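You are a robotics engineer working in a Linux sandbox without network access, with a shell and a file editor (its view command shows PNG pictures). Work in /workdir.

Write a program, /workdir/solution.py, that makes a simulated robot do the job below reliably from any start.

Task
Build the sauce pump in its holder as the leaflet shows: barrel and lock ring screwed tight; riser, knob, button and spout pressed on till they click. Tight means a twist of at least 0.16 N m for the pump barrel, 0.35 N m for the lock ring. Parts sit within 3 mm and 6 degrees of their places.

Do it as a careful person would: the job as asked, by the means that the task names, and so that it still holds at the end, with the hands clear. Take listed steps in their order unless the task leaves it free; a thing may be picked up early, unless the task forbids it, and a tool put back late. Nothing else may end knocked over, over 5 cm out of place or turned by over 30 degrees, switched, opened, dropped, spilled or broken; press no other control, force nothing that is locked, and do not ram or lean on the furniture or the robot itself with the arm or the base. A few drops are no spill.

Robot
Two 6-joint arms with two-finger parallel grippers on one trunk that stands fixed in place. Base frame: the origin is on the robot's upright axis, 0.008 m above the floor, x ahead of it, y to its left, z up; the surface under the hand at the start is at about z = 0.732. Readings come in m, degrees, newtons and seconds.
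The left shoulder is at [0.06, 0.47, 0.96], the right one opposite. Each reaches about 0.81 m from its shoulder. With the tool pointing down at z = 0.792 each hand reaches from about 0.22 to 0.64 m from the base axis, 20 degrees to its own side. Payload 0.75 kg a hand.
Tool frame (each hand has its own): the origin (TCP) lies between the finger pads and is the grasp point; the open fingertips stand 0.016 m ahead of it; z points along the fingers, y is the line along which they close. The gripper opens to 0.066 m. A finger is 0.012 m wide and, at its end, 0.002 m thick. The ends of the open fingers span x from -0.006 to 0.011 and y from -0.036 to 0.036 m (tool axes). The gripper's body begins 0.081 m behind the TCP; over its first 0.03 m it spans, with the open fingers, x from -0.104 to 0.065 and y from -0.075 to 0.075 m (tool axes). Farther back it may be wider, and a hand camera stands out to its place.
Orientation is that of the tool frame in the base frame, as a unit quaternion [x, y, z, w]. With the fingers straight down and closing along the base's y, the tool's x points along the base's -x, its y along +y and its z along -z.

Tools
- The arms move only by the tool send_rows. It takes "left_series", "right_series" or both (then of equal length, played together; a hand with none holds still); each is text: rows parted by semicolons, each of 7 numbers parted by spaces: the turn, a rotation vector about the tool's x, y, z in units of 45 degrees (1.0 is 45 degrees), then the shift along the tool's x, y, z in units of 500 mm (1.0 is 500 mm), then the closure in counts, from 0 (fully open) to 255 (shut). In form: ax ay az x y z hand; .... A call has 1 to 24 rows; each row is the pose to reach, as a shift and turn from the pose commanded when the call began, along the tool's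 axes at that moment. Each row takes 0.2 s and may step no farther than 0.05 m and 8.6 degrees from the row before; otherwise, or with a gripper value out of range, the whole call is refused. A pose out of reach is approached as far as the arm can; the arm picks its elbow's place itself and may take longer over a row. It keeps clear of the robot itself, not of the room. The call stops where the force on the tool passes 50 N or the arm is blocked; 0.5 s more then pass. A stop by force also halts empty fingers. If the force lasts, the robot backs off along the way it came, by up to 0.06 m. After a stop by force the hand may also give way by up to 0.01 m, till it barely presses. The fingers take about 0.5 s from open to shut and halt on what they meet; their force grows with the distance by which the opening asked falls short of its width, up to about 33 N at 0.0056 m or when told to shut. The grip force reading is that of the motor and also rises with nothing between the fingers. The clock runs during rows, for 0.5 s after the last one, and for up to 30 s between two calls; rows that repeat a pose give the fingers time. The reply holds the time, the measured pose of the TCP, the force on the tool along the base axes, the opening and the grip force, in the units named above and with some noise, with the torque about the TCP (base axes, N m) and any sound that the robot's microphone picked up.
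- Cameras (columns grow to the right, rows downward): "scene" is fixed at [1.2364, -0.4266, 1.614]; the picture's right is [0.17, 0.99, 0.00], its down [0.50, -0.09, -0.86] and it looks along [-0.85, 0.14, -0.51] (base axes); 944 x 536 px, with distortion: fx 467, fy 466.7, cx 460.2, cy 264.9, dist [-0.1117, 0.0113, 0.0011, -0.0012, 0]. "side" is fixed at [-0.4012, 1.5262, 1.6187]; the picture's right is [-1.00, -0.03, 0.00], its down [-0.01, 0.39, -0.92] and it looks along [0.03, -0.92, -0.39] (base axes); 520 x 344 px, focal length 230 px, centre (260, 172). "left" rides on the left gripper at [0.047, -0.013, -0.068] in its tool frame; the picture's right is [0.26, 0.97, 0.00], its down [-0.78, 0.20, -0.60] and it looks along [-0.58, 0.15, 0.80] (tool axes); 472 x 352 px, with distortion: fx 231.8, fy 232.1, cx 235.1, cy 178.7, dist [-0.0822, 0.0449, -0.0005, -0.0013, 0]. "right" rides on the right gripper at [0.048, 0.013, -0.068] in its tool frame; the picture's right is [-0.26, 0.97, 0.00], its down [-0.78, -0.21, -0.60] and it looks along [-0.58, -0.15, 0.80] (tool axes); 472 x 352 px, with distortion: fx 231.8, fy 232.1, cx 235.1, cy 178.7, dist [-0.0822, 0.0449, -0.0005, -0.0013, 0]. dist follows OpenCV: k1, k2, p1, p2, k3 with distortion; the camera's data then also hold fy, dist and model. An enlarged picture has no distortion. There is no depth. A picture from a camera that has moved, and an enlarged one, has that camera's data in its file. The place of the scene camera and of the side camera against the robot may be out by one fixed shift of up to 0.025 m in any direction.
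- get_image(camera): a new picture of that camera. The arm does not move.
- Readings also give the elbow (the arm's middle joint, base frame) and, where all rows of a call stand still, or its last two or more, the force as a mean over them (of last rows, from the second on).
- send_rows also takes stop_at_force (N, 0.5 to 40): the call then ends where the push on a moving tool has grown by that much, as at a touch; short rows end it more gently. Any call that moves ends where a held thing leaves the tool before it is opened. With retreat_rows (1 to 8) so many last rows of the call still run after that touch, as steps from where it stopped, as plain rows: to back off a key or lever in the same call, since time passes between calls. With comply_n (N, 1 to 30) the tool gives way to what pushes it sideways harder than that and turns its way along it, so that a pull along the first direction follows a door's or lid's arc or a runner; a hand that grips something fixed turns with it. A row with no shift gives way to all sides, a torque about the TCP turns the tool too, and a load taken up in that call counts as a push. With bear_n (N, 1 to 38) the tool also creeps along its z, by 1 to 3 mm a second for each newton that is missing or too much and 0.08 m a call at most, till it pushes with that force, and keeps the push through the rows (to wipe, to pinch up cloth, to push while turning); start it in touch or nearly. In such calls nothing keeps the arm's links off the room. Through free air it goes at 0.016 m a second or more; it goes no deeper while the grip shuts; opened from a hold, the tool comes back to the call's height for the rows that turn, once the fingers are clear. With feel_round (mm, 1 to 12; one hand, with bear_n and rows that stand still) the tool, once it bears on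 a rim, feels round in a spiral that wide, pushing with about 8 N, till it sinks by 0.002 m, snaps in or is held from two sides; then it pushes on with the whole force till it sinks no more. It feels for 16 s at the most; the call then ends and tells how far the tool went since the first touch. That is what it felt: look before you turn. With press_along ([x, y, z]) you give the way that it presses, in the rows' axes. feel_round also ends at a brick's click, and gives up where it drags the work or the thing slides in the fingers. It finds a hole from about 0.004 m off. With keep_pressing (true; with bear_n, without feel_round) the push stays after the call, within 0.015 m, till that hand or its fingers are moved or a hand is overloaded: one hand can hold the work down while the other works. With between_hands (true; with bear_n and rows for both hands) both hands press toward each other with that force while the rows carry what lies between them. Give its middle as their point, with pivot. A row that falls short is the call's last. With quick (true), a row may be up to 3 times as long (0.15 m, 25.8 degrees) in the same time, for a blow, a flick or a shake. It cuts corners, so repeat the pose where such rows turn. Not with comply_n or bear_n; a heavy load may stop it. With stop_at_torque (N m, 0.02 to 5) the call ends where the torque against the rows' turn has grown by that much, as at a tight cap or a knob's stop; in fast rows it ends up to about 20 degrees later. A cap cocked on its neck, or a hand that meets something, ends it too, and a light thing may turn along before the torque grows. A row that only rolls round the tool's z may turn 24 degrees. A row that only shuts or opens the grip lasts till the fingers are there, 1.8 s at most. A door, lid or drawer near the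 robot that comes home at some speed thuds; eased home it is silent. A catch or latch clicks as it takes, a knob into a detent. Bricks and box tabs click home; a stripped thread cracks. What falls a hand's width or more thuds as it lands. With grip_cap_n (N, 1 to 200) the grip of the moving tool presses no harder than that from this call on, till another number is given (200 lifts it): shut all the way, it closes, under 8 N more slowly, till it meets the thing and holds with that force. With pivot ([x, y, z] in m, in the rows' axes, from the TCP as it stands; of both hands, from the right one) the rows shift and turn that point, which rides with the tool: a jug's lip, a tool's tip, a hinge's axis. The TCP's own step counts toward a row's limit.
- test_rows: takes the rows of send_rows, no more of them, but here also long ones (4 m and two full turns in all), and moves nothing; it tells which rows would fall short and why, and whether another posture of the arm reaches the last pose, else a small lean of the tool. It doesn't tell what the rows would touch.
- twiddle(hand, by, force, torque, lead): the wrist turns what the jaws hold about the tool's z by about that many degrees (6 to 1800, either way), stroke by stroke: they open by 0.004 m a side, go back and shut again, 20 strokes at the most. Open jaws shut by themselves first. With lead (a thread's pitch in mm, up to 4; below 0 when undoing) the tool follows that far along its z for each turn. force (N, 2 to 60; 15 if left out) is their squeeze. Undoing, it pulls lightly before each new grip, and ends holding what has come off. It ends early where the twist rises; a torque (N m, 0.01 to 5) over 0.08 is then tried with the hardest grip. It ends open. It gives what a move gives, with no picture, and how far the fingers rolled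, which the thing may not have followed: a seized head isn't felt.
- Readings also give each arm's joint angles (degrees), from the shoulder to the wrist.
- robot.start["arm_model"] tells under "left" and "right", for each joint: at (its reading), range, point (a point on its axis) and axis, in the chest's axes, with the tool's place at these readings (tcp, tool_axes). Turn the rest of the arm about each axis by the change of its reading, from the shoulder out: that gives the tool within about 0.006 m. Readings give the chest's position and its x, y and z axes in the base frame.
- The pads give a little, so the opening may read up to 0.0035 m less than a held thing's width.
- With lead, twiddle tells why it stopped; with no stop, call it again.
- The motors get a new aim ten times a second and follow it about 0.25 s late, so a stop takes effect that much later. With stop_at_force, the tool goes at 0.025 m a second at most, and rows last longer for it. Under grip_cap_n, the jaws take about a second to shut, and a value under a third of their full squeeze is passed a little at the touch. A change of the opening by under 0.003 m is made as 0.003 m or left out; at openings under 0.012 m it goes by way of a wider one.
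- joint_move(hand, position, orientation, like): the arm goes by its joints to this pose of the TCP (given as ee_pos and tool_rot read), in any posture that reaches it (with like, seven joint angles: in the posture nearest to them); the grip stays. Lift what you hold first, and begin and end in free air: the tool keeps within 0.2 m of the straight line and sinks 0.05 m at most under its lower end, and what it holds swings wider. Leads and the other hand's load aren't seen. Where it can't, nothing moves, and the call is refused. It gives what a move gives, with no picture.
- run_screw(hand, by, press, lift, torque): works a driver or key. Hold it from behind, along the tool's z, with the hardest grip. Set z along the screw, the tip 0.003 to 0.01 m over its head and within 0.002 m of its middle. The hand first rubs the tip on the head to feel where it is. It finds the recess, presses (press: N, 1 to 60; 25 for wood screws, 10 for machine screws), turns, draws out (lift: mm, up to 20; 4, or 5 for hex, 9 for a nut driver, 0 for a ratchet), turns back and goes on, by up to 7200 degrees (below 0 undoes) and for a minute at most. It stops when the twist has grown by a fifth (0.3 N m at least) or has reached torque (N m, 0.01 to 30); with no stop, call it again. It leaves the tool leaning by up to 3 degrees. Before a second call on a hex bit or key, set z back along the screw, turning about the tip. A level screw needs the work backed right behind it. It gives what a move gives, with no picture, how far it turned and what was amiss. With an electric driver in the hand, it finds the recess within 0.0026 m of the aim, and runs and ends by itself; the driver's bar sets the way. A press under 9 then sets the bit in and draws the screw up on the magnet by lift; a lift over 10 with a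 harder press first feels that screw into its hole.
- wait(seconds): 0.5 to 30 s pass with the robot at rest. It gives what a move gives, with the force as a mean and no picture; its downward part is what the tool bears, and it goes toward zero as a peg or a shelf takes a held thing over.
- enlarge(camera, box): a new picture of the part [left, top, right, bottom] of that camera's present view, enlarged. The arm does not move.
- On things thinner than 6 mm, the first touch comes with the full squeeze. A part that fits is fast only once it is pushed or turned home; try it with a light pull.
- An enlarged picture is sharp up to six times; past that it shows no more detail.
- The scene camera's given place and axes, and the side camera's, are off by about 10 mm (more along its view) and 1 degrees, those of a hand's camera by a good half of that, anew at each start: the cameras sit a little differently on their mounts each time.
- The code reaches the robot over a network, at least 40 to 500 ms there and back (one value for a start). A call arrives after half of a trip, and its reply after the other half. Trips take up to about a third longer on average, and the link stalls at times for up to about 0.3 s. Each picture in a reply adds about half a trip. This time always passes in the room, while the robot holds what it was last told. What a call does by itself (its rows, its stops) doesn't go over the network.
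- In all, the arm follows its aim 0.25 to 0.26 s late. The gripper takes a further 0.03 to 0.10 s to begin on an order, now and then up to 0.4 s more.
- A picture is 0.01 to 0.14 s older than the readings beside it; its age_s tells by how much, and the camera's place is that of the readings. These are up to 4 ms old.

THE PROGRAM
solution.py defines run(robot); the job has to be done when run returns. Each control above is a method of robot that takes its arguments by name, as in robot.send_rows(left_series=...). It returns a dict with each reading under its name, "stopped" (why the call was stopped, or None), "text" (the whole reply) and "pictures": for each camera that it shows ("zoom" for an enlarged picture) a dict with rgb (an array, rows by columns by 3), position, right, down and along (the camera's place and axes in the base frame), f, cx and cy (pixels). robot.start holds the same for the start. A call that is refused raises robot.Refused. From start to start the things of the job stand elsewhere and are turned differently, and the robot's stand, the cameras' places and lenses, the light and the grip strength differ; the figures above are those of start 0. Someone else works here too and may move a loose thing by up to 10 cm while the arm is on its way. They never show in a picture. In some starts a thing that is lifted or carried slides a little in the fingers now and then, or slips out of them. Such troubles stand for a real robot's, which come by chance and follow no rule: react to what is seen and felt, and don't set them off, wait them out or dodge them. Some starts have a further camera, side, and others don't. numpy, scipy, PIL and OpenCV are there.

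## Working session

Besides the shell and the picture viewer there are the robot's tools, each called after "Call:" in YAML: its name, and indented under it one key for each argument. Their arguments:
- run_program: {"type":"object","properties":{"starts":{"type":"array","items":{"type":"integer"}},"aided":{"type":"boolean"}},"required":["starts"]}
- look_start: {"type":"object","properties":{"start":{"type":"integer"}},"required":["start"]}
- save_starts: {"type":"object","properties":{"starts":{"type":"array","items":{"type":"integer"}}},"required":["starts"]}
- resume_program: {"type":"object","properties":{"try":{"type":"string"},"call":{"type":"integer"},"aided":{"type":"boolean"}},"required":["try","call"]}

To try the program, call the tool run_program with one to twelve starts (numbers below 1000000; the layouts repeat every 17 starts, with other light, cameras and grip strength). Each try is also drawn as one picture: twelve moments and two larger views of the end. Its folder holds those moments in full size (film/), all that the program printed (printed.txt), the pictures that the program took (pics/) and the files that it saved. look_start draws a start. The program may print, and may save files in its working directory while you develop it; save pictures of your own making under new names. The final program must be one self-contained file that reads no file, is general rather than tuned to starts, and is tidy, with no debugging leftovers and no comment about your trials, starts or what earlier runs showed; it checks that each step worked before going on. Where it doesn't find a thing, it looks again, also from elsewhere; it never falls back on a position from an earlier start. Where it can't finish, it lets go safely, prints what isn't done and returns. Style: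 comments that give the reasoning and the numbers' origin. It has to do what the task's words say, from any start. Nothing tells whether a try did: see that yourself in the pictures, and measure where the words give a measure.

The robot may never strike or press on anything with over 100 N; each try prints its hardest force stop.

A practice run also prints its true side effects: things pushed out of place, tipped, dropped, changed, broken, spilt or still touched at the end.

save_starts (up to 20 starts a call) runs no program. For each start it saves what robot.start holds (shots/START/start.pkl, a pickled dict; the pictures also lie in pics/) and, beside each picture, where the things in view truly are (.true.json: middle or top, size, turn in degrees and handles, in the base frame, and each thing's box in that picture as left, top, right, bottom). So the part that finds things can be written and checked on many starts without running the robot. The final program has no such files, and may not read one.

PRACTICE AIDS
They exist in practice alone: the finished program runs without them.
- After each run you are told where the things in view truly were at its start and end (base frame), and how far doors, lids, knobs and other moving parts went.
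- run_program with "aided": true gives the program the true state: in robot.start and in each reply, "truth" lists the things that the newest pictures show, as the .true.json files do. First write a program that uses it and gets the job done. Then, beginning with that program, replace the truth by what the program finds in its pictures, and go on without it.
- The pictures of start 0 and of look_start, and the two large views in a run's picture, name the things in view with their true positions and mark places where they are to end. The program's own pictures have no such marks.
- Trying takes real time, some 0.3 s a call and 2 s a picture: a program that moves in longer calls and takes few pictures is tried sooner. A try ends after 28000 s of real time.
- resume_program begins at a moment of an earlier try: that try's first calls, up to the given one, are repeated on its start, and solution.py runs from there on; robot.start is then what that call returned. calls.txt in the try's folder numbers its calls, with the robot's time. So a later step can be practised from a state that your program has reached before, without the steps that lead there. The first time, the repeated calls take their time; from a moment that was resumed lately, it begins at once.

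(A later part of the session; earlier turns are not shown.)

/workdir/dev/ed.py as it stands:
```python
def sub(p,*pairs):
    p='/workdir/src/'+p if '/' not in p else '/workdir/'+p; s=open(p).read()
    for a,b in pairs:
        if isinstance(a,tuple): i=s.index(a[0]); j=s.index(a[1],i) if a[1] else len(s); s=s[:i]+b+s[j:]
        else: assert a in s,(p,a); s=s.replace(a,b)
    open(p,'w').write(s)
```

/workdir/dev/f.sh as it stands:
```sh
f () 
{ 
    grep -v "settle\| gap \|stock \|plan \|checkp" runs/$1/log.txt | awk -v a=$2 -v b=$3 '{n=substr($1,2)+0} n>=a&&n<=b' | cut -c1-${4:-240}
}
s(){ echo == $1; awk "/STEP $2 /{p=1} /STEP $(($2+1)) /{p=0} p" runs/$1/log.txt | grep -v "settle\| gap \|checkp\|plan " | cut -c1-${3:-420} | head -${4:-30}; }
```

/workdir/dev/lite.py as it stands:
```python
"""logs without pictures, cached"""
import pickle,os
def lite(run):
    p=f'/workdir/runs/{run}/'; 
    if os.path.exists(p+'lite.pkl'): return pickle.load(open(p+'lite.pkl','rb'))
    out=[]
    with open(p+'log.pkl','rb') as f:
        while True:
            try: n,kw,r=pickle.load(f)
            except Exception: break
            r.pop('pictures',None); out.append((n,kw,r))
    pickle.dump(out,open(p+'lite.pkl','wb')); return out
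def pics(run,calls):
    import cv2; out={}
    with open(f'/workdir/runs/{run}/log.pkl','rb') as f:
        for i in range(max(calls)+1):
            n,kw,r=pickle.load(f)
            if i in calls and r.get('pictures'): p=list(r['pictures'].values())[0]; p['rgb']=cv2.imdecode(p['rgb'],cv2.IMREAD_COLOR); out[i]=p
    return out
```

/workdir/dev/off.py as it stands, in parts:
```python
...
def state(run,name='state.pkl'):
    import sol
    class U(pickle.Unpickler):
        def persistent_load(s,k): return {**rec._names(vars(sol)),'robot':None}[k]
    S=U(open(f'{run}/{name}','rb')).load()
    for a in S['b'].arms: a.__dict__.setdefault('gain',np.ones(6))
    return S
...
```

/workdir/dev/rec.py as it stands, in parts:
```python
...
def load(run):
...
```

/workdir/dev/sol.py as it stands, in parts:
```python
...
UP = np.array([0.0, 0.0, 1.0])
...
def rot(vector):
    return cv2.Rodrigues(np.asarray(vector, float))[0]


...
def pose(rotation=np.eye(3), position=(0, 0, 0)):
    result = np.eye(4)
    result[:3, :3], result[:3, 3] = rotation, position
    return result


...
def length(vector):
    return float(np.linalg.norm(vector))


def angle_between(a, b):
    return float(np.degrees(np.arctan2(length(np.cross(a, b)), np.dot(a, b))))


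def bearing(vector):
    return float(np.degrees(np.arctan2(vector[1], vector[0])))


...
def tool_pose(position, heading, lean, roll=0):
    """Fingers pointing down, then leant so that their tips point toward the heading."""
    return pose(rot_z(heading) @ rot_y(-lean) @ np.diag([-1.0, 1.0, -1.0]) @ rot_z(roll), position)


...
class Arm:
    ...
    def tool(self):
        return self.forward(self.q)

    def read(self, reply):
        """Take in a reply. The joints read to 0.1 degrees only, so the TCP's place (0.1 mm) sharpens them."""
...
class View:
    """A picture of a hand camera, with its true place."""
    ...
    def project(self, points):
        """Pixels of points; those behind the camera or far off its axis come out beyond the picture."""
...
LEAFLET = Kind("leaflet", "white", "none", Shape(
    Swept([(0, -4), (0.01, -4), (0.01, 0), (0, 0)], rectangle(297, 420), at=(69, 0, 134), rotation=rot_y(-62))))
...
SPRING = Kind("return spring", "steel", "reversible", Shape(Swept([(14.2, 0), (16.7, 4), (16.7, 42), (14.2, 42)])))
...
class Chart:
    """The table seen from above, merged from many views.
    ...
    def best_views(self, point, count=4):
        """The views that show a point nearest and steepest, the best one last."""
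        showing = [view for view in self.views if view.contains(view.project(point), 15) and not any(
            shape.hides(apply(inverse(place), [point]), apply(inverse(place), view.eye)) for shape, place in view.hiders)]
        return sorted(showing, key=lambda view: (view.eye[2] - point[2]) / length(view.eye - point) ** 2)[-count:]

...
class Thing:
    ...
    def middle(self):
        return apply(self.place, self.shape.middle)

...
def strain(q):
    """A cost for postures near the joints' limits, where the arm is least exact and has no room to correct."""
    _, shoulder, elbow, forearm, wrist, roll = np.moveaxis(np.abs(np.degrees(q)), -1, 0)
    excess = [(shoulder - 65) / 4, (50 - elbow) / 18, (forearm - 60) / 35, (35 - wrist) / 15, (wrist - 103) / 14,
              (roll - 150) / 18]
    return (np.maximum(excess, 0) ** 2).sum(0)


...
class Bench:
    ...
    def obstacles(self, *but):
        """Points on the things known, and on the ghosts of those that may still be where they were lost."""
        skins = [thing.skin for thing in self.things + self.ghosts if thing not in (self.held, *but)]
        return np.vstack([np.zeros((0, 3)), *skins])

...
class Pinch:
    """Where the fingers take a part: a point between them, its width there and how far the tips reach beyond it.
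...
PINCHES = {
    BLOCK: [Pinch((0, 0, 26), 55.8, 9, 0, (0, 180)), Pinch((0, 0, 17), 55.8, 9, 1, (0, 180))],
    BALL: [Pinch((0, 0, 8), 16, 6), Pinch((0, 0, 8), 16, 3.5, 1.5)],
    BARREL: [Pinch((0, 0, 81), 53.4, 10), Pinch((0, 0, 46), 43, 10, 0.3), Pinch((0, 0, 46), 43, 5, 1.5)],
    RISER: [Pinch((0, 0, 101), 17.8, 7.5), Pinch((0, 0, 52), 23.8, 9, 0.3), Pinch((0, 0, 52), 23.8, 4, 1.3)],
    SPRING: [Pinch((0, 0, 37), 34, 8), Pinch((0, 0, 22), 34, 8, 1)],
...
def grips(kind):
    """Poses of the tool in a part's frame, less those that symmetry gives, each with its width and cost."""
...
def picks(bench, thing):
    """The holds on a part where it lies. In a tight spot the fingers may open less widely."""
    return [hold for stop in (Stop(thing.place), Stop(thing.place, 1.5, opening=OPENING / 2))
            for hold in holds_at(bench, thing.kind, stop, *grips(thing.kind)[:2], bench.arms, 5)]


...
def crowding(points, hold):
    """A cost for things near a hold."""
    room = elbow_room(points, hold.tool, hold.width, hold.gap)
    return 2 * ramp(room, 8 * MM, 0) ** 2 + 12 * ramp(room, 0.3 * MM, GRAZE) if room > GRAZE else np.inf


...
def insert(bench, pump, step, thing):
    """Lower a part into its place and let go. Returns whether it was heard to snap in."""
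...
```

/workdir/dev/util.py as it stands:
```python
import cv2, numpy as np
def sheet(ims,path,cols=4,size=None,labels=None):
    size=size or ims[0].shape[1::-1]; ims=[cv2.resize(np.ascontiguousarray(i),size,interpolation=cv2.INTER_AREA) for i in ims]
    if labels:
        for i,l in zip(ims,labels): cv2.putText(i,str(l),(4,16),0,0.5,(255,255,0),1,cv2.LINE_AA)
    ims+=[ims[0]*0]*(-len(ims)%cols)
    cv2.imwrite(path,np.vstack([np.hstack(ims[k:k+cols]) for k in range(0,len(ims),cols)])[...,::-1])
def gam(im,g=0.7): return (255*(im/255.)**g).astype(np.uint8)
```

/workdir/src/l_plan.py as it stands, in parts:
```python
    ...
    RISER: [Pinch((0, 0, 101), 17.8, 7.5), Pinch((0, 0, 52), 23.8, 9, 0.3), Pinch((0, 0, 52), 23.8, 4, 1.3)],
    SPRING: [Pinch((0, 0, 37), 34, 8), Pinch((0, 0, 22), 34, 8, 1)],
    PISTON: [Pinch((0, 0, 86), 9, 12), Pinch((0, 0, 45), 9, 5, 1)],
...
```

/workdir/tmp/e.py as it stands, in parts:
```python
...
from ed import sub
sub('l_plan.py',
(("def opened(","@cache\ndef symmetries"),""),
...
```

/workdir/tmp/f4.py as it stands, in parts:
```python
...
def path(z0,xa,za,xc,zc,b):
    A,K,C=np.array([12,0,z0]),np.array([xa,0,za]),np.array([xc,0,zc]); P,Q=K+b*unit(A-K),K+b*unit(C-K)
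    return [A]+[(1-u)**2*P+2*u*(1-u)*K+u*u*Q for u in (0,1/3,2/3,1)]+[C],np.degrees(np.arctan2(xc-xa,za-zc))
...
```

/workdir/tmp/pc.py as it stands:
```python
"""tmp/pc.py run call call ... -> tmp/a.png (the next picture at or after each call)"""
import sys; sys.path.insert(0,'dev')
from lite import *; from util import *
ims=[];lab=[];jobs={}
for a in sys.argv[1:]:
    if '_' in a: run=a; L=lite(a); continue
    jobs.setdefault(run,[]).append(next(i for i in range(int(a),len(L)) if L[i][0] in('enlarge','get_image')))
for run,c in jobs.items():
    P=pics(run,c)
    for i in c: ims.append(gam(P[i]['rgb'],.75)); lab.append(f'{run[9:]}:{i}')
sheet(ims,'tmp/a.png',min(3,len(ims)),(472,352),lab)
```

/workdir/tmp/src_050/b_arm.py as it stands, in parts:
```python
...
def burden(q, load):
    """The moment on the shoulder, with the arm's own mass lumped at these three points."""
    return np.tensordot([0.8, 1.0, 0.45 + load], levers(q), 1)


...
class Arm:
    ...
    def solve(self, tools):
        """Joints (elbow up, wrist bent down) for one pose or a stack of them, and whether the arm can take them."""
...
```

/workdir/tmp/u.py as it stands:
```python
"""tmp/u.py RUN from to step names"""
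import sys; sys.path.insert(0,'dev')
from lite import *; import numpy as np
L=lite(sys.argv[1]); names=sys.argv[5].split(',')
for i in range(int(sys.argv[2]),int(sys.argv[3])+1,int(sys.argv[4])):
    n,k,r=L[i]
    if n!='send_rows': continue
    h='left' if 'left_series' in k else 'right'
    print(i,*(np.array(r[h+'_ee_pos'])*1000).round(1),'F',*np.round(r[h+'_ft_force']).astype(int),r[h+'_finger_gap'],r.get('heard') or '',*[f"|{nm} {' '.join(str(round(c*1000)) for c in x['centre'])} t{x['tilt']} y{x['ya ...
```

```bash
cd /workdir; python3 dev/judge.py 051; . dev/f.sh; s 051_start80 5 200 20; python3 tmp/u.py 051_start80 60 600 20 spring | cut -c1-150 | uniq -f1 | head -30
```

```text
051_start76 snaps 4 []
051_start79 snaps 4 []
051_start80 snaps 1 ['return spring [287, 265, -27] t0 y0', 'piston [-3, 199, -72] t0 y0', 'rod guide [119, 94, -118] t0 y0', 'pump lid [-95, -191, -112] t0 y4']
051_start81 snaps 1 ['return spring [131, 272, -32] t90 y0', 'piston [-86, 397, -72] t0 y0', 'rod guide [-97, 303, -118] t0 y0', 'pump lid [-97, -208, -112] t0 y-6']
051_start82 snaps 4 []
051_start83 snaps 4 []
051_start84 snaps 4 []
051_start85 snaps 4 []
051_start90 snaps 4 []
051_start94 snaps 4 []
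== 051_start80
[498] STEP 5 return spring
[571] examined return spring [0.79 0.28 0.76] 0.44 0.1 0.44
[571] TROUBLE the hands find no way to bring the return spring there [([0.788, 0.272, 0.763], 36.0, 0, [0.741, 0.786])] 
[577] examined return spring [0.79 0.28 0.76] 0.49 -1.3 0.49
[577] found [0.79 0.28 0.76] [([0.788, 0.272, 0.763], 36.0, 0, [0.741, 0.786])]
[577] TROUBLE the hands find no way to bring the return spring there [([0.788, 0.272, 0.763], 36.0, 0, [0.741, 0.786])] 
[583] examined return spring [0.79 0.28 0.76] 0.47 0.0 0.47
[583] found [0.79 0.28 0.76] [([0.788, 0.272, 0.763], 36.0, 0, [0.741, 0.786])]
[583] TROUBLE the hands find no way to bring the return spring there [([0.788, 0.272, 0.763], 36.0, 0, [0.741, 0.786])] 
[589] examined return spring [0.79 0.28 0.76] 0.46 -0.0 0.46
[589] found [0.79 0.28 0.76] [([0.788, 0.272, 0.763], 36.0, 0, [0.741, 0.786])]
[589] TROUBLE the hands find no way to bring the return spring there [([0.788, 0.272, 0.763], 36.0, 0, [0.741, 0.786])] 
[595] examined return spring [0.79 0.28 0.76] 0.5 -0.7 0.5
[595] found [0.79 0.28 0.76] [([0.788, 0.272, 0.763], 36.0, 0, [0.741, 0.786])]
[595] TROUBLE the hands find no way to bring the return spring there [([0.788, 0.272, 0.763], 36.0, 0, [0.741, 0.786])] 
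[601] examined return spring [0.79 0.28 0.76] 0.44 0.6 0.44
[601] found [0.79 0.28 0.76] [([0.788, 0.272, 0.763], 36.0, 0, [0.741, 0.786])]
[601] TROUBLE the hands find no way to bring the return spring there [([0.788, 0.272, 0.763], 36.0, 0, [0.741, 0.786])] 
[607] examined return spring [0.79 0.28 0.76] 0.45 -0.4 0.45
[607] found [0.79 0.28 0.76] [([0.788, 0.272, 0.763], 36.0, 0, [0.741, 0.786])]
60 426.5 -541.2 1009.8 F 6 -3 1 0.0659  |spring 726 283 763 t0 y34
80 403.5 -217.5 992.6 F 6 6 0 0.0659  |spring 726 283 763 t0 y34
100 378.7 -712.7 841.1 F 0 -1 3 0.0659  |spring 788 272 763 t0 y36
120 248.3 501.2 1067.3 F 3 1 3 0.0659  |spring 788 272 763 t0 y36
140 373.4 -462.4 1072.1 F 5 0 1 0.0659  |spring 788 272 763 t0 y36
160 450.1 35.1 899.9 F -8 7 -2 0.0551  |spring 788 272 763 t0 y36
200 500.7 8.4 776.6 F -2 0 1 0.0551  |spring 788 272 763 t0 y36
220 502.5 -4.6 814.5 F -9 -11 0 0.0143  |spring 788 272 763 t0 y36
240 482.7 -86.3 817.0 F 8 7 -2 0.0143  |spring 788 272 763 t0 y36
260 493.4 6.5 844.3 F -3 5 1 0.0424  |spring 788 272 763 t0 y36
280 502.4 5.5 856.7 F -2 1 9 0.053  |spring 788 272 763 t0 y36
300 501.2 5.7 857.4 F -5 8 0 0.0657  |spring 788 272 763 t0 y36
320 503.3 5.5 854.4 F -5 6 3 0.0534  |spring 788 272 763 t0 y36
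340 503.0 5.4 854.0 F 2 -6 8 0.0519  |spring 788 272 763 t0 y36
360 501.5 5.1 853.1 F -8 10 1 0.0657  |spring 788 272 763 t0 y36
380 502.5 5.1 852.4 F -7 9 0 0.0659  |spring 788 272 763 t0 y36
400 502.2 6.1 848.1 F 8 -9 12 0.0519  |spring 788 272 763 t0 y36
420 502.1 6.4 852.2 F -4 4 1 0.0526  |spring 788 272 763 t0 y36
440 503.7 6.9 851.1 F 1 -3 0 0.0528  |spring 788 272 763 t0 y36
460 387.6 -424.8 773.6 F -1 -1 2 0.0228  |spring 788 272 763 t0 y36
480 495.0 -64.9 856.2 F -7 -4 1 0.0234  |spring 788 272 763 t0 y36
500 435.8 214.0 1057.6 F -5 4 -1 0.0657  |spring 788 272 763 t0 y36
580 725.2 291.8 838.8 F -11 3 1 0.0657  |spring 788 272 763 t0 y36
600 674.9 220.4 875.6 F 11 -3 -4 0.0657  |spring 788 272 763 t0 y36
```

```bash
cd /workdir && . dev/f.sh; s 051_start81 5 200 60
```

```text
== 051_start81
[438] STEP 5 return spring
[438] hold left lean 25 [0.59 0.1  0.78] pick [  38.   60.   50.  -14.   48. -149.]
[443]  hover 0.47 [ 0.42 -0.37 -0.14] [ 0.08 -0.84  0.  ]
[448]  in hand 0.62 [0.05 0.41 0.67] [0.46 1.26 0.21] 0.0323 [([0.593, 0.106, 0.782], 54.0, 1, [0.759, 0.805])] [0.599, 0.1, 0.779]
[448] hold left lean 24 [0.5  0.   0.88] goal [  50.   51.   47.  -12.   62. -147.]
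[449] TROUBLE it slipped out of the fingers [([0.622, 0.276, 0.751], -173.0, 90, [0.728, 0.774])] stopped in row 5 (left hand): the held thing left the tool; the commanded pose is now the measured one
[466] examined return spring [0.74 0.18 0.76] 0.19 -0.6 0.19
[470] examined return spring [0.74 0.18 0.76] 0.14 1.7 0.14
[474] examined return spring [0.47 0.05 0.76] 0.17 1.8 0.15
[478] examined return spring [0.73 0.12 0.76] 0.21 -5.4 0.21
[482] examined return spring [0.74 0.18 0.75] 0.09 1.3 0.09
[486] examined return spring [0.73 0.11 0.75] 0.1 3.4 0.1
[490] examined return spring [0.74 0.12 0.76] 0.14 -5.4 0.14
[494] examined return spring [0.74 0.16 0.75] 0.06 -0.5 0.06
[567] examined return spring [0.73 0.12 0.76] 0.22 -4.6 0.22
[572] examined return spring [ 0.25 -0.03  0.75] 0.05 10.1 0.01
[576] examined return spring [0.53 0.05 0.76] 0.05 2.4 0.05
[582] examined return spring [ 0.37 -0.43  0.75] 0.14 4.7 0.11
[586] examined return spring [ 0.41 -0.21  0.77] 0.26 -6.4 0.26
[590] examined return spring [ 0.21 -0.42  0.75] 0.11 6.4 0.06
[596] examined return spring [0.74 0.17 0.77] 0.12 -6.2 0.12
[600] examined return spring [0.42 0.49 0.76] 0.09 -0.7 0.09
[605] examined return spring [ 0.21 -0.45  0.76] 0.17 1.5 0.17
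[610] examined return spring [0.74 0.18 0.75] 0.12 4.2 0.1
[614] examined return spring [0.74 0.15 0.75] 0.08 -2.1 0.08
[618] examined return spring [0.74 0.19 0.75] 0.11 1.5 0.11
[622] examined return spring [0.74 0.14 0.75] 0.07 1.7 0.07
[626] examined return spring [ 0.46 -0.01  0.75] 0.05 5.9 0.03
[630] examined return spring [ 0.32 -0.11  0.75] 0.08 3.8 0.07
[636] examined return spring [ 0.53 -0.23  0.75] 0.08 4.0 0.07
[640] examined return spring [ 0.37 -0.44  0.75] 0.08 3.2 0.08
[644] examined return spring [ 0.39 -0.17  0.75] 0.05 7.3 0.03
[644] Traceback (most recent call last):
  File "solution.py", line 2670, in run
                                      ~~~~~~~~~^^^^^^^^^^^^^^^^^^^
  File "solution.py", line 2586, in carry_out
    snapped = persist(bench, pump, step, thing, set_in)
  File "solution.py", line 2530, in persist
    recover(bench, pump, step, thing, ghost)
    ~~~~~~~^^^^^^^^^^^^^^^^^^^^^^^^^^^^^^^^^
  File "solution.py", line 2506, in recover
    found = found or find_again(bench, step.kind, thing.middle, ghost.middle)
                     ~~~~~~~~~~^^^^^^^^^^^^^^^^^^^^^^^^^^^^^^^^^^^^^^^^^^^^^^
  File "solution.py", line 1642, in find_again
    raise Trouble(f"the {kind.name} is nowhere to be seen")
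<run_path>.Trouble: the return spring is nowhere to be seen

[645] END 5 cpu 269 sim 1476.5
```

```bash
cd /workdir && . dev/f.sh; python3 tmp/u.py 051_start80 80 102 1 spring | cut -c1-150; f 051_start80 66 104 160; grep "stock" runs/051_start80/log.txt | cut -c1-100; sed -n 81,102p runs/051_start80/calls.txt | cut -c1-110
```

```text
80 403.5 -217.5 992.6 F 6 6 0 0.0659  |spring 726 283 763 t0 y34
82 242.5 -501.4 1067.3 F 5 0 2 0.0659  |spring 726 283 763 t0 y34
83 701.6 264.1 851.3 F -8 2 2 0.0659  |spring 788 272 763 t0 y36
85 694.2 326.5 832.7 F -10 2 0 0.0659  |spring 788 272 763 t0 y36
86 689.6 338.4 830.4 F -13 3 0 0.0659  |spring 788 272 763 t0 y36
88 488.3 110.2 853.8 F 6 -4 -3 0.0659  |spring 788 272 763 t0 y36
90 447.2 90.2 843.7 F 6 -7 -2 0.0659  |spring 788 272 763 t0 y36
92 263.3 500.9 1066.0 F 4 -1 2 0.0659  |spring 788 272 763 t0 y36
93 246.6 503.6 1065.8 F 5 0 2 0.0659  |spring 788 272 763 t0 y36
94 575.1 -387.9 864.6 F -8 -1 0 0.0659  |spring 788 272 763 t0 y36
96 648.0 -349.3 838.3 F -11 -4 0 0.0659  |spring 788 272 763 t0 y36
98 324.4 -728.6 870.5 F 5 -4 -2 0.0659  |spring 788 272 763 t0 y36
100 378.7 -712.7 841.1 F 0 -1 3 0.0659  |spring 788 272 763 t0 y36
102 552.1 -186.8 841.3 F -8 -5 1 0.0659  |spring 788 272 763 t0 y36
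[69] calibrated 0.7409 7970
[73] examined pump lid [ 0.41 -0.21  0.75] 0.59 0.5 0.59
[77] examined holder [ 0.5  -0.02  0.75] 0.57 2.2 0.57
[81] examined drying board [ 0.55 -0.29  0.75] 0.59 1.0 0.59
[87] examined return spring [0.73 0.28 0.77] 0.06 -2.2 0.06
[91] examined return spring [0.5  0.11 0.76] 0.12 2.1 0.12
[97] examined return spring [ 0.57 -0.39  0.77] 0.11 3.4 0.08
[101] examined return spring [ 0.32 -0.75  0.77] 0.11 -2.8 0.11
[73] stock pump lid [ 0.41 -0.21  0.75]
[73] stock leaflet [0.81 0.01 0.88]
[73] stock piston [0.5  0.21 0.79]
[73] stock dish [ 0.42 -0.66  0.75]
[73] stock dish None
[73] stock valve block [0.36 0.16 0.76]
[77] stock holder [ 0.5  -0.02  0.75]
[81] stock drying board [ 0.55 -0.29  0.75]
[81] stock rod guide [0.62 0.1  0.75]
[81] stock colour button [ 0.55 -0.14  0.75]
[81] stock portion ring [ 0.46 -0.46  0.74]
[81] stock portion ring [ 0.27 -0.23  0.74]
[81] stock lock ring [ 0.35 -0.07  0.75]
[81] stock pump knob [ 0.35 -0.35  0.75]
[112] stock return spring None
[116] stock pump barrel [0.46 0.1  0.76]
[123] stock riser pipe [ 0.65 -0.07  0.76]
[127] stock spout [ 0.27 -0.49  0.75]
[131] stock valve ball [ 0.33 -0.41  0.75]
[151] stock valve ball [ 0.72 -0.36  0.75]
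[151] checkpoint stock
81 168.0 s enlarge
82 176.5 s send_rows
83 181.7 s send_rows
84 181.8 s enlarge
85 187.3 s send_rows
86 189.3 s send_rows
87 189.4 s enlarge
88 192.8 s send_rows
89 192.9 s enlarge
90 196.8 s send_rows
91 196.9 s enlarge
92 202.7 s send_rows
93 203.7 s send_rows
94 208.2 s send_rows
95 208.2 s enlarge
96 212.8 s send_rows
97 212.9 s enlarge
98 218.5 s send_rows
99 218.6 s enlarge
100 222.3 s send_rows
101 222.4 s enlarge
102 228.2 s send_rows
```

```bash
cd /workdir && export OMP_NUM_THREADS=1; cat > tmp/p1.py <<'E'
import sys; sys.path.insert(0,'dev')
from off import *
L=rec.load('runs/051_start80')
n,kw,r=L[83]; r0=L[82][2]
T=pose(Rotation.from_quat(r0['left_tool_rot']).as_matrix(),r0['left_ee_pos'])
for row in kw['left_series'].split(';'):
    x=np.array(row.split(),float); print((T@pose(rot(np.radians(45*x[:3])),x[3:6]*.5))[:3,3].round(3),end=' ')
print(r['text'][-300:])
E
python3 tmp/p1.py; python3 tmp/pc.py 051_start80 84 87 569 571; grep -l "no longer there" runs/0[45]*/log.txt | while read f; do grep -H "no longer there" $f | cut -c1-140; done | grep -v "90, \[" | head -40
```

```text
[0.283 0.504 1.068] [0.31  0.503 1.069] [0.337 0.5   1.069] [0.364 0.497 1.067] [0.391 0.492 1.064] [0.419 0.485 1.06 ] [0.445 0.478 1.054] [0.472 0.469 1.047] [0.497 0.459 1.039] [0.522 0.447 1.029] [0.546 0.435 1.019] [0.569 0.421 1.007] [0.591 0.406 0.993] [0.611 0.39  0.979] [0.63  0.374 0.964] [0.647 0.356 0.947] [0.663 0.338 0.93 ] [0.677 0.319 0.912] [0.689 0.3   0.893] [0.698 0.281 0.873] [0.706 0.261 0.853] [0.706 0.261 0.853] [0.706 0.261 0.853] 0.0659
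right_grip_force: 0.0
right_joint angles: [-10.6, -35.6, 0.0, 120.2, 0.7, 91.7, 2.2]
right_elbow: [-0.0641, -0.4471, 1.239]
left joints allow a turn about the tool's z of: [330.0, -20.0]
chest position: [-0.0001, -0.0002, 0.9601]
chest axes: [[1.0, 0.0, 0.0], [0.0, 1.0, 0.0], [0.0, 0.0, 1.0]]
runs/040_start17/log.txt:[695] TROUBLE it is no longer there [([0.314, -0.109, 0.749], 157.0, 0, [0.732, 0.765])] 
runs/041_start37/log.txt:[348] TROUBLE it is no longer there [([0.131, -0.132, 0.597], -95.0, 65, [0.554, 0.641])] 
runs/041_start38/log.txt:[343] TROUBLE it is no longer there [([0.153, 0.06, 0.06], -174.0, 87, [0.038, 0.082])] 
runs/042_start35/log.txt:[998] TROUBLE it is no longer there [([0.3, -0.136, 0.754], -164.0, 0, [0.746, 0.761])] 
runs/042_start37/log.txt:[718] TROUBLE it is no longer there [([0.336, 0.305, 0.751], -123.0, 0, [0.74, 0.762])] 
runs/042_start37/log.txt:[984] TROUBLE it is no longer there [([0.376, 0.374, 0.757], -104.0, 0, [0.74, 0.773])] 
runs/044_start40/log.txt:[240] TROUBLE it is no longer there [([0.457, -0.183, 0.765], -81.0, 63, [0.751, 0.778]), ([0.522, -0.183, 0.776], 
runs/044_start40/log.txt:[567] TROUBLE it is no longer there [] 
runs/044_start41/log.txt:[381] TROUBLE it is no longer there [([0.369, -0.04, 0.742], -123.0, 0, [0.734, 0.75]), ([0.493, 0.066, 0.759], -69
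runs/044_start44/log.txt:[472] TROUBLE it is no longer there [([0.273, 0.03, 0.747], -173.0, 0, [0.735, 0.759])] 
runs/044_start45/log.txt:[475] TROUBLE it is no longer there [([0.611, -0.209, 0.744], 113.0, 0, [0.732, 0.755])] 
runs/044_start46/log.txt:[342] TROUBLE it is no longer there [([0.326, -0.406, 0.749], 46.0, 0, [0.741, 0.757]), ([0.5, 0.007, 0.766], -159.
runs/044_start46/log.txt:[1077] TROUBLE it is no longer there [] 
runs/044_start46/log.txt:[1195] TROUBLE it is no longer there [([0.393, -0.229, 0.754], -2.0, 21, [0.725, 0.782])] 
runs/044_start47/log.txt:[2405] TROUBLE it is no longer there [([0.377, -0.192, 0.747], -4.0, 22, [0.718, 0.776])] 
runs/045_start57/log.txt:[118] TROUBLE it is no longer there [([0.361, 0.182, 0.756], 139.0, 0, [0.739, 0.773])] 
runs/045_start73/log.txt:[154] TROUBLE it is no longer there [([0.513, 0.238, 0.759], -106.0, 0, [0.742, 0.776])] 
runs/046_start64/log.txt:[763] TROUBLE it is no longer there [([0.368, -0.096, 0.739], -100.0, 0, [0.734, 0.743]), ([0.366, -0.429, 0.739], 
runs/046_start69/log.txt:[991] TROUBLE it is no longer there [([0.719, -0.573, 0.758], -127.0, 0, [0.746, 0.769])] 
runs/046_start72/log.txt:[1099] TROUBLE it is no longer there [([0.401, 0.201, 0.748], 55.0, 54, [0.719, 0.777])] 
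runs/050_start66/log.txt:[126] TROUBLE it is no longer there [([0.443, 0.2, 0.758], -179.0, 0, [0.741, 0.775])] 
runs/050_start71/log.txt:[323] TROUBLE it is no longer there [([0.612, 0.369, 0.794], 106.0, 0, [0.74, 0.849])] 
runs/050_start71/log.txt:[370] TROUBLE it is no longer there [([0.533, 0.414, 0.762], -74.0, 0, [0.74, 0.785])] 
runs/050_start75/log.txt:[272] TROUBLE it is no longer there [([0.271, -0.459, 0.749], 137.0, 87, [0.724, 0.774])] 
runs/050_start75/log.txt:[393] TROUBLE it is no longer there [([0.58, 0.239, 0.787], -44.0, 0, [0.734, 0.84])] 
runs/050_start78/log.txt:[232] TROUBLE it is no longer there [([0.307, -0.076, 0.785], 61.0, 0, [0.735, 0.836])] 
runs/050_start78/log.txt:[565] TROUBLE it is no longer there [([0.381, -0.355, 0.742], 79.0, 0, [0.735, 0.749])] 
runs/050_start94/log.txt:[618] TROUBLE it is no longer there [([0.401, -0.273, 0.738], -145.0, 0, [0.731, 0.745])] 
runs/051_start85/log.txt:[402] TROUBLE it is no longer there [([0.422, 0.181, 0.754], 37.0, 0, [0.732, 0.777])] 
```

View /workdir/runs/051_start80/film.png

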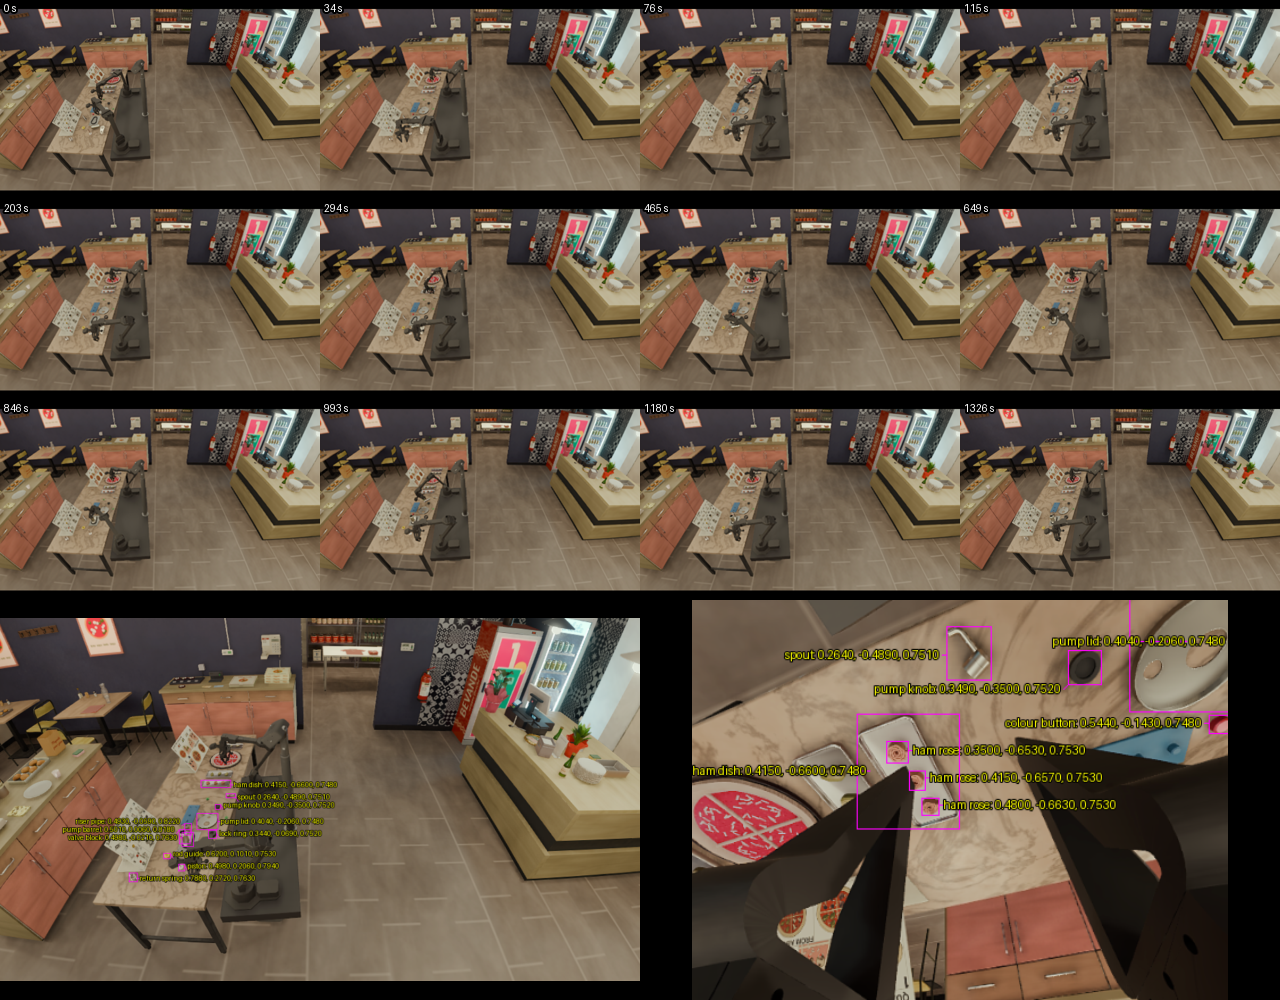

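```bash
cd /workdir && export OMP_NUM_THREADS=1; sed -n 1,94p src/b_arm.py; cat > tmp/p2.py <<'E'
import sys; sys.path.insert(0,'dev')
from off import *
S=state('runs/051_start80','s4.pkl'); b=S['b']; a=b.arms[0]
print(np.degrees(a.offset).round(1),b.table)
for x in (.76,.78,.79,.80,.82):
  p=np.array([x,.278,b.table+.037]); out=[]
  for lean in range(40,95,5):
    T=tool_pose(p,bearing(p-a.shoulder),lean,0)@pose(position=[0,0,-.008]); q,fine=a.solve(T)
    if fine: out.append((lean,round(float(strain(q)),1),round(float(burden(q,0.02)),2)))
  print(x,round(length((p-a.shoulder)[:2]),3),out)
E
python3 tmp/p2.py
```

```text
# ---------------------------------------------------------------- arms

# Link lengths and joint ranges as in robot.start["arm_model"], whose third joint is a dummy.
JOINTS = [0, 1, 3, 4, 5, 6]
UPPER_ARM = np.array([0.06, 0.0, 0.30])
FOREARM, HAND = 0.30, 0.1997
# The ranges are narrowed to stay clear of the stretched elbow and the straight wrist.
LOWEST = np.radians([-120, -70, 24, -110, 10, -173])
HIGHEST = np.radians([120, 69.7, 165, 110, 122, 173])
FULL_GAP = 0.066
STIFFNESS = np.array([150, 290, 370, 80, 135, 18])  # N m a radian, measured against the fixed holder
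EASE = (0.5, 0.33, 0.22, 0.16, 0.12, 0.09, 0.06, 0.03, 0)
HEAVY = 1.3  # kg m: from this moment on the shoulder's motor lifts only slowly, and from about 1.45 not at all


def levers(q):
    """How far out from the shoulder the elbow, the wrist and the TCP are."""
    _, shoulder, elbow, forearm, wrist, _ = np.moveaxis(q, -1, 0)
    out, up = np.sin(shoulder + elbow), np.cos(shoulder + elbow)
    return np.cumsum([UPPER_ARM[0] * np.cos(shoulder) + UPPER_ARM[2] * np.sin(shoulder), FOREARM * out,
                      HAND * (np.cos(wrist) * out + np.sin(wrist) * np.cos(forearm) * up)], axis=0)


def burden(q, load):
    """The moment on the shoulder, with the arm's own mass lumped at these three points."""
    return np.tensordot([0.8, 1.0, 0.45 + load], levers(q), 1)


def dragged(run):
    """The signed share of its drag that each joint has built up in turning so far one way. A bending elbow takes longest."""
    return np.clip(run / np.radians([0.15, 0.15, 1.5 if run[2] < 0 else 0.3, 0.15, 0.15, 0.15]), -1, 1)


class Arm:
    """One arm. Poses and joints given to it are true ones: its calibration turns them into the motors' terms."""

    def __init__(self, robot, name):
        self.robot, self.name = robot, name
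        self.side = 1 if name == "left" else -1
        self.shoulder = np.array([0.06, 0.47 * self.side, 0.96])
        self.gain, self.offset = np.ones(6), np.zeros(6)
        self.closure = self.snaps = self.load = 0
        self.read(robot.start)
        self.aim, self.doubt, self.stickiness = self.motors.copy(), np.full(6, 8.0), np.ones(6)
        self.given_mount = inverse(self.forward(self.motors)) @ given_place(robot.start["pictures"][name])
        self.mount = self.given_mount
        self.lens = robot.start["pictures"][name]

    def chain(self, q):
        """The tool's pose, and a point on each joint's axis and its direction. The left arm mirrors the right."""
        s = -self.side
        r = rot([0, 0, s * q[0]])
        axes = [s * UP, r[:, 1], r[:, 1]]
        r = r @ rot([0, q[1], 0])
        elbow = self.shoulder + r @ UPPER_ARM
        r = r @ rot([0, q[2] - np.pi / 2, 0])
        wrist = elbow + FOREARM * r[:, 0]
        axes.append(s * r[:, 0])
        r = r @ rot([s * q[3], 0, 0])
        axes.append(r[:, 1])
        r = r @ rot([0, q[4], 0])
        axes.append(s * r[:, 0])
        r = r @ rot([s * q[5], 0, 0])
        tool = pose(np.column_stack([-r[:, 2], r[:, 1], r[:, 0]]), wrist + HAND * r[:, 0])
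        return tool, np.array([self.shoulder, self.shoulder, elbow, wrist, wrist, wrist]), np.array(axes)

    def forward(self, q):
        return self.chain(q)[0]

    def solve(self, tools):
        """Joints (elbow up, wrist bent down) for one pose or a stack of them, and whether the arm can take them."""
        tools = np.asarray(tools)
        reach = tools[..., :3, 3] - HAND * tools[..., :3, 2] - self.shoulder
        heading = np.arctan2(reach[..., 1], reach[..., 0])
        out, span = np.hypot(reach[..., 0], reach[..., 1]), np.linalg.norm(reach, axis=-1)
        upper, crank = length(UPPER_ARM), np.arctan2(UPPER_ARM[0], UPPER_ARM[2])
        bend = np.arccos(np.clip((span ** 2 - upper ** 2 - FOREARM ** 2) / (2 * upper * FOREARM), -1, 1))
        rise = np.arctan2(FOREARM * np.sin(bend), upper + FOREARM * np.cos(bend))
        q1, q2 = np.arctan2(out, reach[..., 2]) - rise - crank, bend + crank
        pitch = q1 + q2 - np.pi / 2
        along = np.stack([np.cos(heading) * np.cos(pitch), np.sin(heading) * np.cos(pitch), -np.sin(pitch)], -1)
        across = np.stack([-np.sin(heading), np.cos(heading), 0 * heading], -1)
        normal = np.cross(along, across)
        x, y, z = (tools[..., :3, k] for k in range(3))
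        q3 = np.arctan2((z * across).sum(-1), -(z * normal).sum(-1))
        q4 = np.arccos(np.clip((z * along).sum(-1), -1, 1))
        q5 = np.arctan2((y * along).sum(-1), -(x * along).sum(-1))
        s = -self.side
        q = np.stack([s * heading, q1, q2, s * q3, q4, s * q5], -1)
        return q, self.clear_of_body(tools) & (self.overshoot(q) < 0)

    def clear_of_body(self, tools):
[-0.4  0.4 -0.7  0.3  0.3  2.1] 0.7409270329221669
0.76 0.726 [(40, 1.7, 1.17), (45, 0.6, 1.16), (50, 1.8, 1.14)]
0.78 0.745 [(50, 2.5, 1.18), (55, 3.0, 1.16)]
0.79 0.755 []
0.8 0.765 []
0.82 0.784 []
```

```bash
cd /workdir && export OMP_NUM_THREADS=1; cat > tmp/p2.py <<'E'
import sys; sys.path.insert(0,'dev')
from off import *
L=rec.load('runs/051_start80'); m=L[0][2]['arm_model']['left']
print([ (j['range']) for j in (m['joints'] if 'joints' in m else m)])
S=state('runs/051_start80','s4.pkl'); b=S['b']; a=b.arms[0]
import sol
for extra_ in ([Pinch((0,0,40),34,4,2)],[Pinch((0,0,41),34,2.5,4)]):
  PINCHES[SPRING]=PINCHES[SPRING][:2]+extra_; grips.cache_clear()
  for x in (.785,.79,.795,.80):
    t=Thing(SPRING,pose(position=[x,.278,b.table])); b.things.append(t)
    H=picks(b,t); pts=b.obstacles(t)
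    print(x,len(H),sorted([(round(h.cost,1),round(crowding(pts,h),1),round(angle_between(h.tool[:3,2],-UP))) for h in H])[:4]); b.things.pop()
E
python3 tmp/p2.py | sed 's/np.float64//g'; grep "examined return" runs/051_start80/log.txt | tail -2;  python3 dev/replay.py 051_start80 572 | tail -1; python3 - <<'E'
import sys; sys.path.insert(0,'/workdir/dev')
from off import *
b=state('/workdir/runs/051_start80','at572.pkl')['b']
print([(t.kind.name,t.middle.round(4)) for t in b.things if t.kind in (SPRING,LEAFLET)])
E
```

```text
[601] examined return spring [0.79 0.28 0.76] 0.44 0.6 0.44
[607] examined return spring [0.79 0.28 0.76] 0.45 -0.4 0.45
return spring: the hands find no way to bring the return spring there
[('leaflet', array([0.8104, 0.0046, 0.8769])), ('return spring', array([0.792 , 0.2763, 0.7626]))]Traceback (most recent call last):
  File "/workdir/tmp/p2.py", line 4, in <module>
    print([ (j['range']) for j in (m['joints'] if 'joints' in m else m)])
             ~^^^^^^^^^
TypeError: string indices must be integers, not 'str'
```

```bash
cd /workdir && export OMP_NUM_THREADS=1; sed -i "s/^print(\[ (j.*/print({k:v['range'] for k,v in m['joints'].items()} if 'joints' in m else {k:(v.get('range') if isinstance(v,dict) else 0) for k,v in m.items()})/" tmp/p2.py; python3 tmp/p2.py | sed 's/np.float64//g'
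```

```text
{'at': 0, 'range': 0, 'point': 0, 'axis': 0, 'slides': 0, 'tcp': 0, 'tool_axes': 0}
0.785 26 [((4.8), (0.0), 55), ((4.8), (0.0), 55), ((4.9), (0.0), 55), ((4.9), (0.0), 55)]
0.79 4 [((6.3), (0.0), 60), ((6.3), (0.0), 60), ((7.8), (0.0), 60), ((7.8), (0.0), 60)]
0.795 0 []
0.8 0 []
0.785 42 [((4.3), (0.0), 50), ((4.4), (0.0), 50), ((4.4), (0.0), 50), ((4.4), (0.0), 50)]
0.79 10 [((5.2), (0.0), 55), ((5.2), (0.0), 55), ((5.4), (0.0), 55), ((6.1), (0.0), 60)]
0.795 0 []
0.8 0 []
```

```bash
cd /workdir && export OMP_NUM_THREADS=1; python3 - <<'E'
import sys; sys.path.insert(0,'dev')
from off import *
L=rec.load('runs/051_start80'); m=L[0][2]['arm_model']['left']; print(m['range'],m['at'])
import glob
mx=0
for n,kw,r in L[1:]:
    if n=='send_rows':
        for s in('left','right'): mx=max(mx,r[s+'_joint angles'][1])
print(mx)
E
grep -c "does not reach" runs/05[01]*/log.txt | grep -v ":0"
```

```text
[[-175.0, 175.0], [-104.0, 70.0], [0.0, 0.0], [2.0, 178.0], [-175.0, 175.0], [-105.0, 126.0], [-175.0, 175.0]] [52.06, 17.81, 0.0, 69.88, -0.03, 93.02, 51.94]
67.1
```

```bash
cd /workdir && export OMP_NUM_THREADS=1; python3 - <<'E'
import sys; sys.path.insert(0,'dev')
from ed import sub
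sub('l_plan.py',("Pinch((0, 0, 22), 34, 8, 1)],","Pinch((0, 0, 22), 34, 8, 1), Pinch((0, 0, 41), 34, 2, 4)],"))
E
python3 dev/build.py >/dev/null; cat dev/replay.py; grep -l "return spring" runs/0[45]*/printed.txt; grep -H "TROUBLE\|found" runs/0[45]*/log.txt | grep "90, \[0.7[23]., 0.7[78]" | cut -c1-170; sed -n 450,468p runs/051_start81/calls.txt | tr '\n' ';'; sed -n 495,500p runs/051_start81/calls.txt| tr '\n' ';'; sed -n 560,568p runs/051_start81/calls.txt| tr '\n' ';'
```

```text
"""dev/replay.py RUN call call ...: replays the run's own program on its log, saves the bench before the call after each as at<call>.pkl"""
import sys,time,re,os,builtins,pickle,cv2; sys.path.insert(0,'/workdir/dev')
import rec
class Done(BaseException): pass
class Fake(rec.Rec):
    class Refused(Exception): pass
    def __init__(s,p,first,last,hook):
        s.f=open(p+'/log.pkl','rb'); s.calls=-1; s.last=last; s.hook=hook; s.latest=[]; s.now=0
        while s.calls<first: n,s.start=s.next(s.calls==first-1)
    def next(s,decode=True):
        n,k,r=pickle.load(s.f); s.calls+=1; s.latest=r.get('truth') or s.latest
        for pic in (r.get('pictures') or {}).values() if decode else (): pic['rgb']=cv2.imdecode(pic['rgb'],cv2.IMREAD_COLOR)
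        return n,r
    def __getattr__(s,name):
        def f(**kw):
            s.hook(s.calls)
            if s.calls>=s.last: raise Done
            n,r=s.next(); assert n==name,(s.calls,n,name); return r
        return f
def replay(run,calls,patch=None,first=None):
    p='/workdir/runs/'+run; G={'__name__':'old'}; exec(open(p+'/solution.py').read(),G); builtins.LOG=lambda *a:None
    cps=[(int(m[1]),m[2]) for m in re.finditer(r'\[(\d+)\] checkpoint (\w+)',open(p+'/log.txt').read()) if int(m[1])<=(min(calls) if first is None else first)]
    def hook(n):
        if n in calls and not patch:
            for t in b.things:
                for v in t.views: v.__dict__.pop('edges',None)
            rec.save_state(dict(b=b,truth=R.latest,calls=n),f'{p}/at{n}.pkl',G)
    R=G['REC']=Fake(p,cps[-1][0] if cps else 0,max(calls),hook)
    if patch: patch(G,R)
    try:
        if cps: b=rec.load_state(f'{p}/{cps[-1][1]}.pkl',G,R)['b']; k=0 if cps[-1][1]=='stock' else int(cps[-1][1][1:])+1
        else: b=G['Bench'](R); G['take_stock'](b); k=0
        if not hasattr(b,'pump'): b.pump=G['Pump'](b)
        for s in G['STEPS'][k:]: G['carry_out'](b,b.pump,s)
    except Done: pass
    except Exception as e: print(run,'replay ended',R.calls,repr(e))
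if __name__=='__main__': replay(sys.argv[1],[int(a) for a in sys.argv[2:]])
runs/042_start37/printed.txt
runs/045_start51/printed.txt
runs/046_start70/printed.txt
runs/046_start77/printed.txt
runs/050_start71/printed.txt
runs/051_start80/printed.txt
runs/051_start81/printed.txt
runs/051_start85/printed.txt
runs/046_start69/log.txt:[116] TROUBLE it slipped out of the fingers [([0.471, 0.311, 0.756], -175.0, 90, [0.737, 0.776])] 
runs/046_start69/log.txt:[137] found [0.47 0.31 0.76] [([0.471, 0.311, 0.756], -175.0, 90, [0.737, 0.776])]
runs/051_start81/log.txt:[449] TROUBLE it slipped out of the fingers [([0.622, 0.276, 0.751], -173.0, 90, [0.728, 0.774])] stopped in row 5 (left hand): the held thing le
450 996.4 s send_rows;451 998.2 s send_rows;452 999.8 s send_rows;453 1001.5 s send_rows;454 1001.5 s get_image;455 1003.9 s send_rows;456 1004.0 s get_image;457 1006.0 s send_rows;458 1006.0 s get_image;459 1011.6 s send_rows;460 1011.7 s get_image;461 1016.0 s send_rows;462 1016.1 s get_image;463 1019.8 s send_rows;464 1019.9 s enlarge;465 1023.6 s send_rows;466 1023.6 s enlarge;467 1040.4 s send_rows;468 1040.5 s enlarge;495 1120.6 s send_rows;496 1123.8 s send_rows;497 1123.8 s get_image;498 1127.3 s send_rows;499 1127.4 s get_image;500 1130.4 s send_rows;560 1224.8 s send_rows;561 1224.8 s get_image;562 1242.0 s send_rows;563 1247.5 s send_rows;564 1248.5 s send_rows;565 1248.5 s enlarge;566 1252.3 s send_rows;567 1252.3 s enlarge;568 1270.5 s send_rows;
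```

```bash
cd /workdir && export OMP_NUM_THREADS=1; for r in 042_start37 045_start51 046_start70 046_start77; do grep "return spring" runs/$r/printed.txt | sort | uniq -c; done; cat > tmp/sp1.py <<'E'
import sys; sys.path.insert(0,'dev')
from off import *
def views_of(run,ck,a,z):
    b=state('runs/'+run,ck)['b']; L=rec.load('runs/'+run); arms={x.name:x for x in b.arms}; V=[]
    for k,(n,kw,r) in enumerate(L):
        if k>z: break
        if n=='send_rows':
            for x in b.arms: x.read(r)
        if n=='get_image' and k>=a: V.append(View(r['pictures'][kw['camera']],arms[kw['camera']]))
    return b,V
if __name__=='__main__':
    rows=[]
    for a,z in((450,462),(495,561)):
        b,V=views_of('051_start81','s4.pkl',a,z); p=np.array([.632,.272,.751])
        c=Chart(V,b.table,p[:2]-.09,p[:2]+.09); ims=[]
        for v in c.best_views(p,4):
            x,y=v.project(p).astype(int); im=cv2.getRectSubPix(v.rgb,(80,80),(float(x),float(y))); ims.append(cv2.resize(im,(240,240),interpolation=cv2.INTER_CUBIC))
        ims+=[np.zeros((240,240,3),np.uint8)]*(4-len(ims))
        for l in(4,8):
            ims.append(cv2.resize(np.clip(128*np.exp(c.colours[l].astype(np.float32)),0,255).astype(np.uint8),(240,240)))
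            ims.append(cv2.resize(np.dstack([np.clip(np.abs(c.sharp[l])*400,0,255).astype(np.uint8)]*3),(240,240)))
        rows.append(np.hstack(ims))
    cv2.imwrite('tmp/a.png',np.vstack(rows)[...,::-1])
E
python3 tmp/sp1.py
```

```text
      5 return spring: it does not go in
      1 STOP 5 Trouble('the return spring is nowhere to be seen')
      1 return spring: it is no longer there
      1 return spring: it slipped out of the fingers
      1 return spring: it slipped out of the fingers
      1 return spring: it slipped out of the fingers
```

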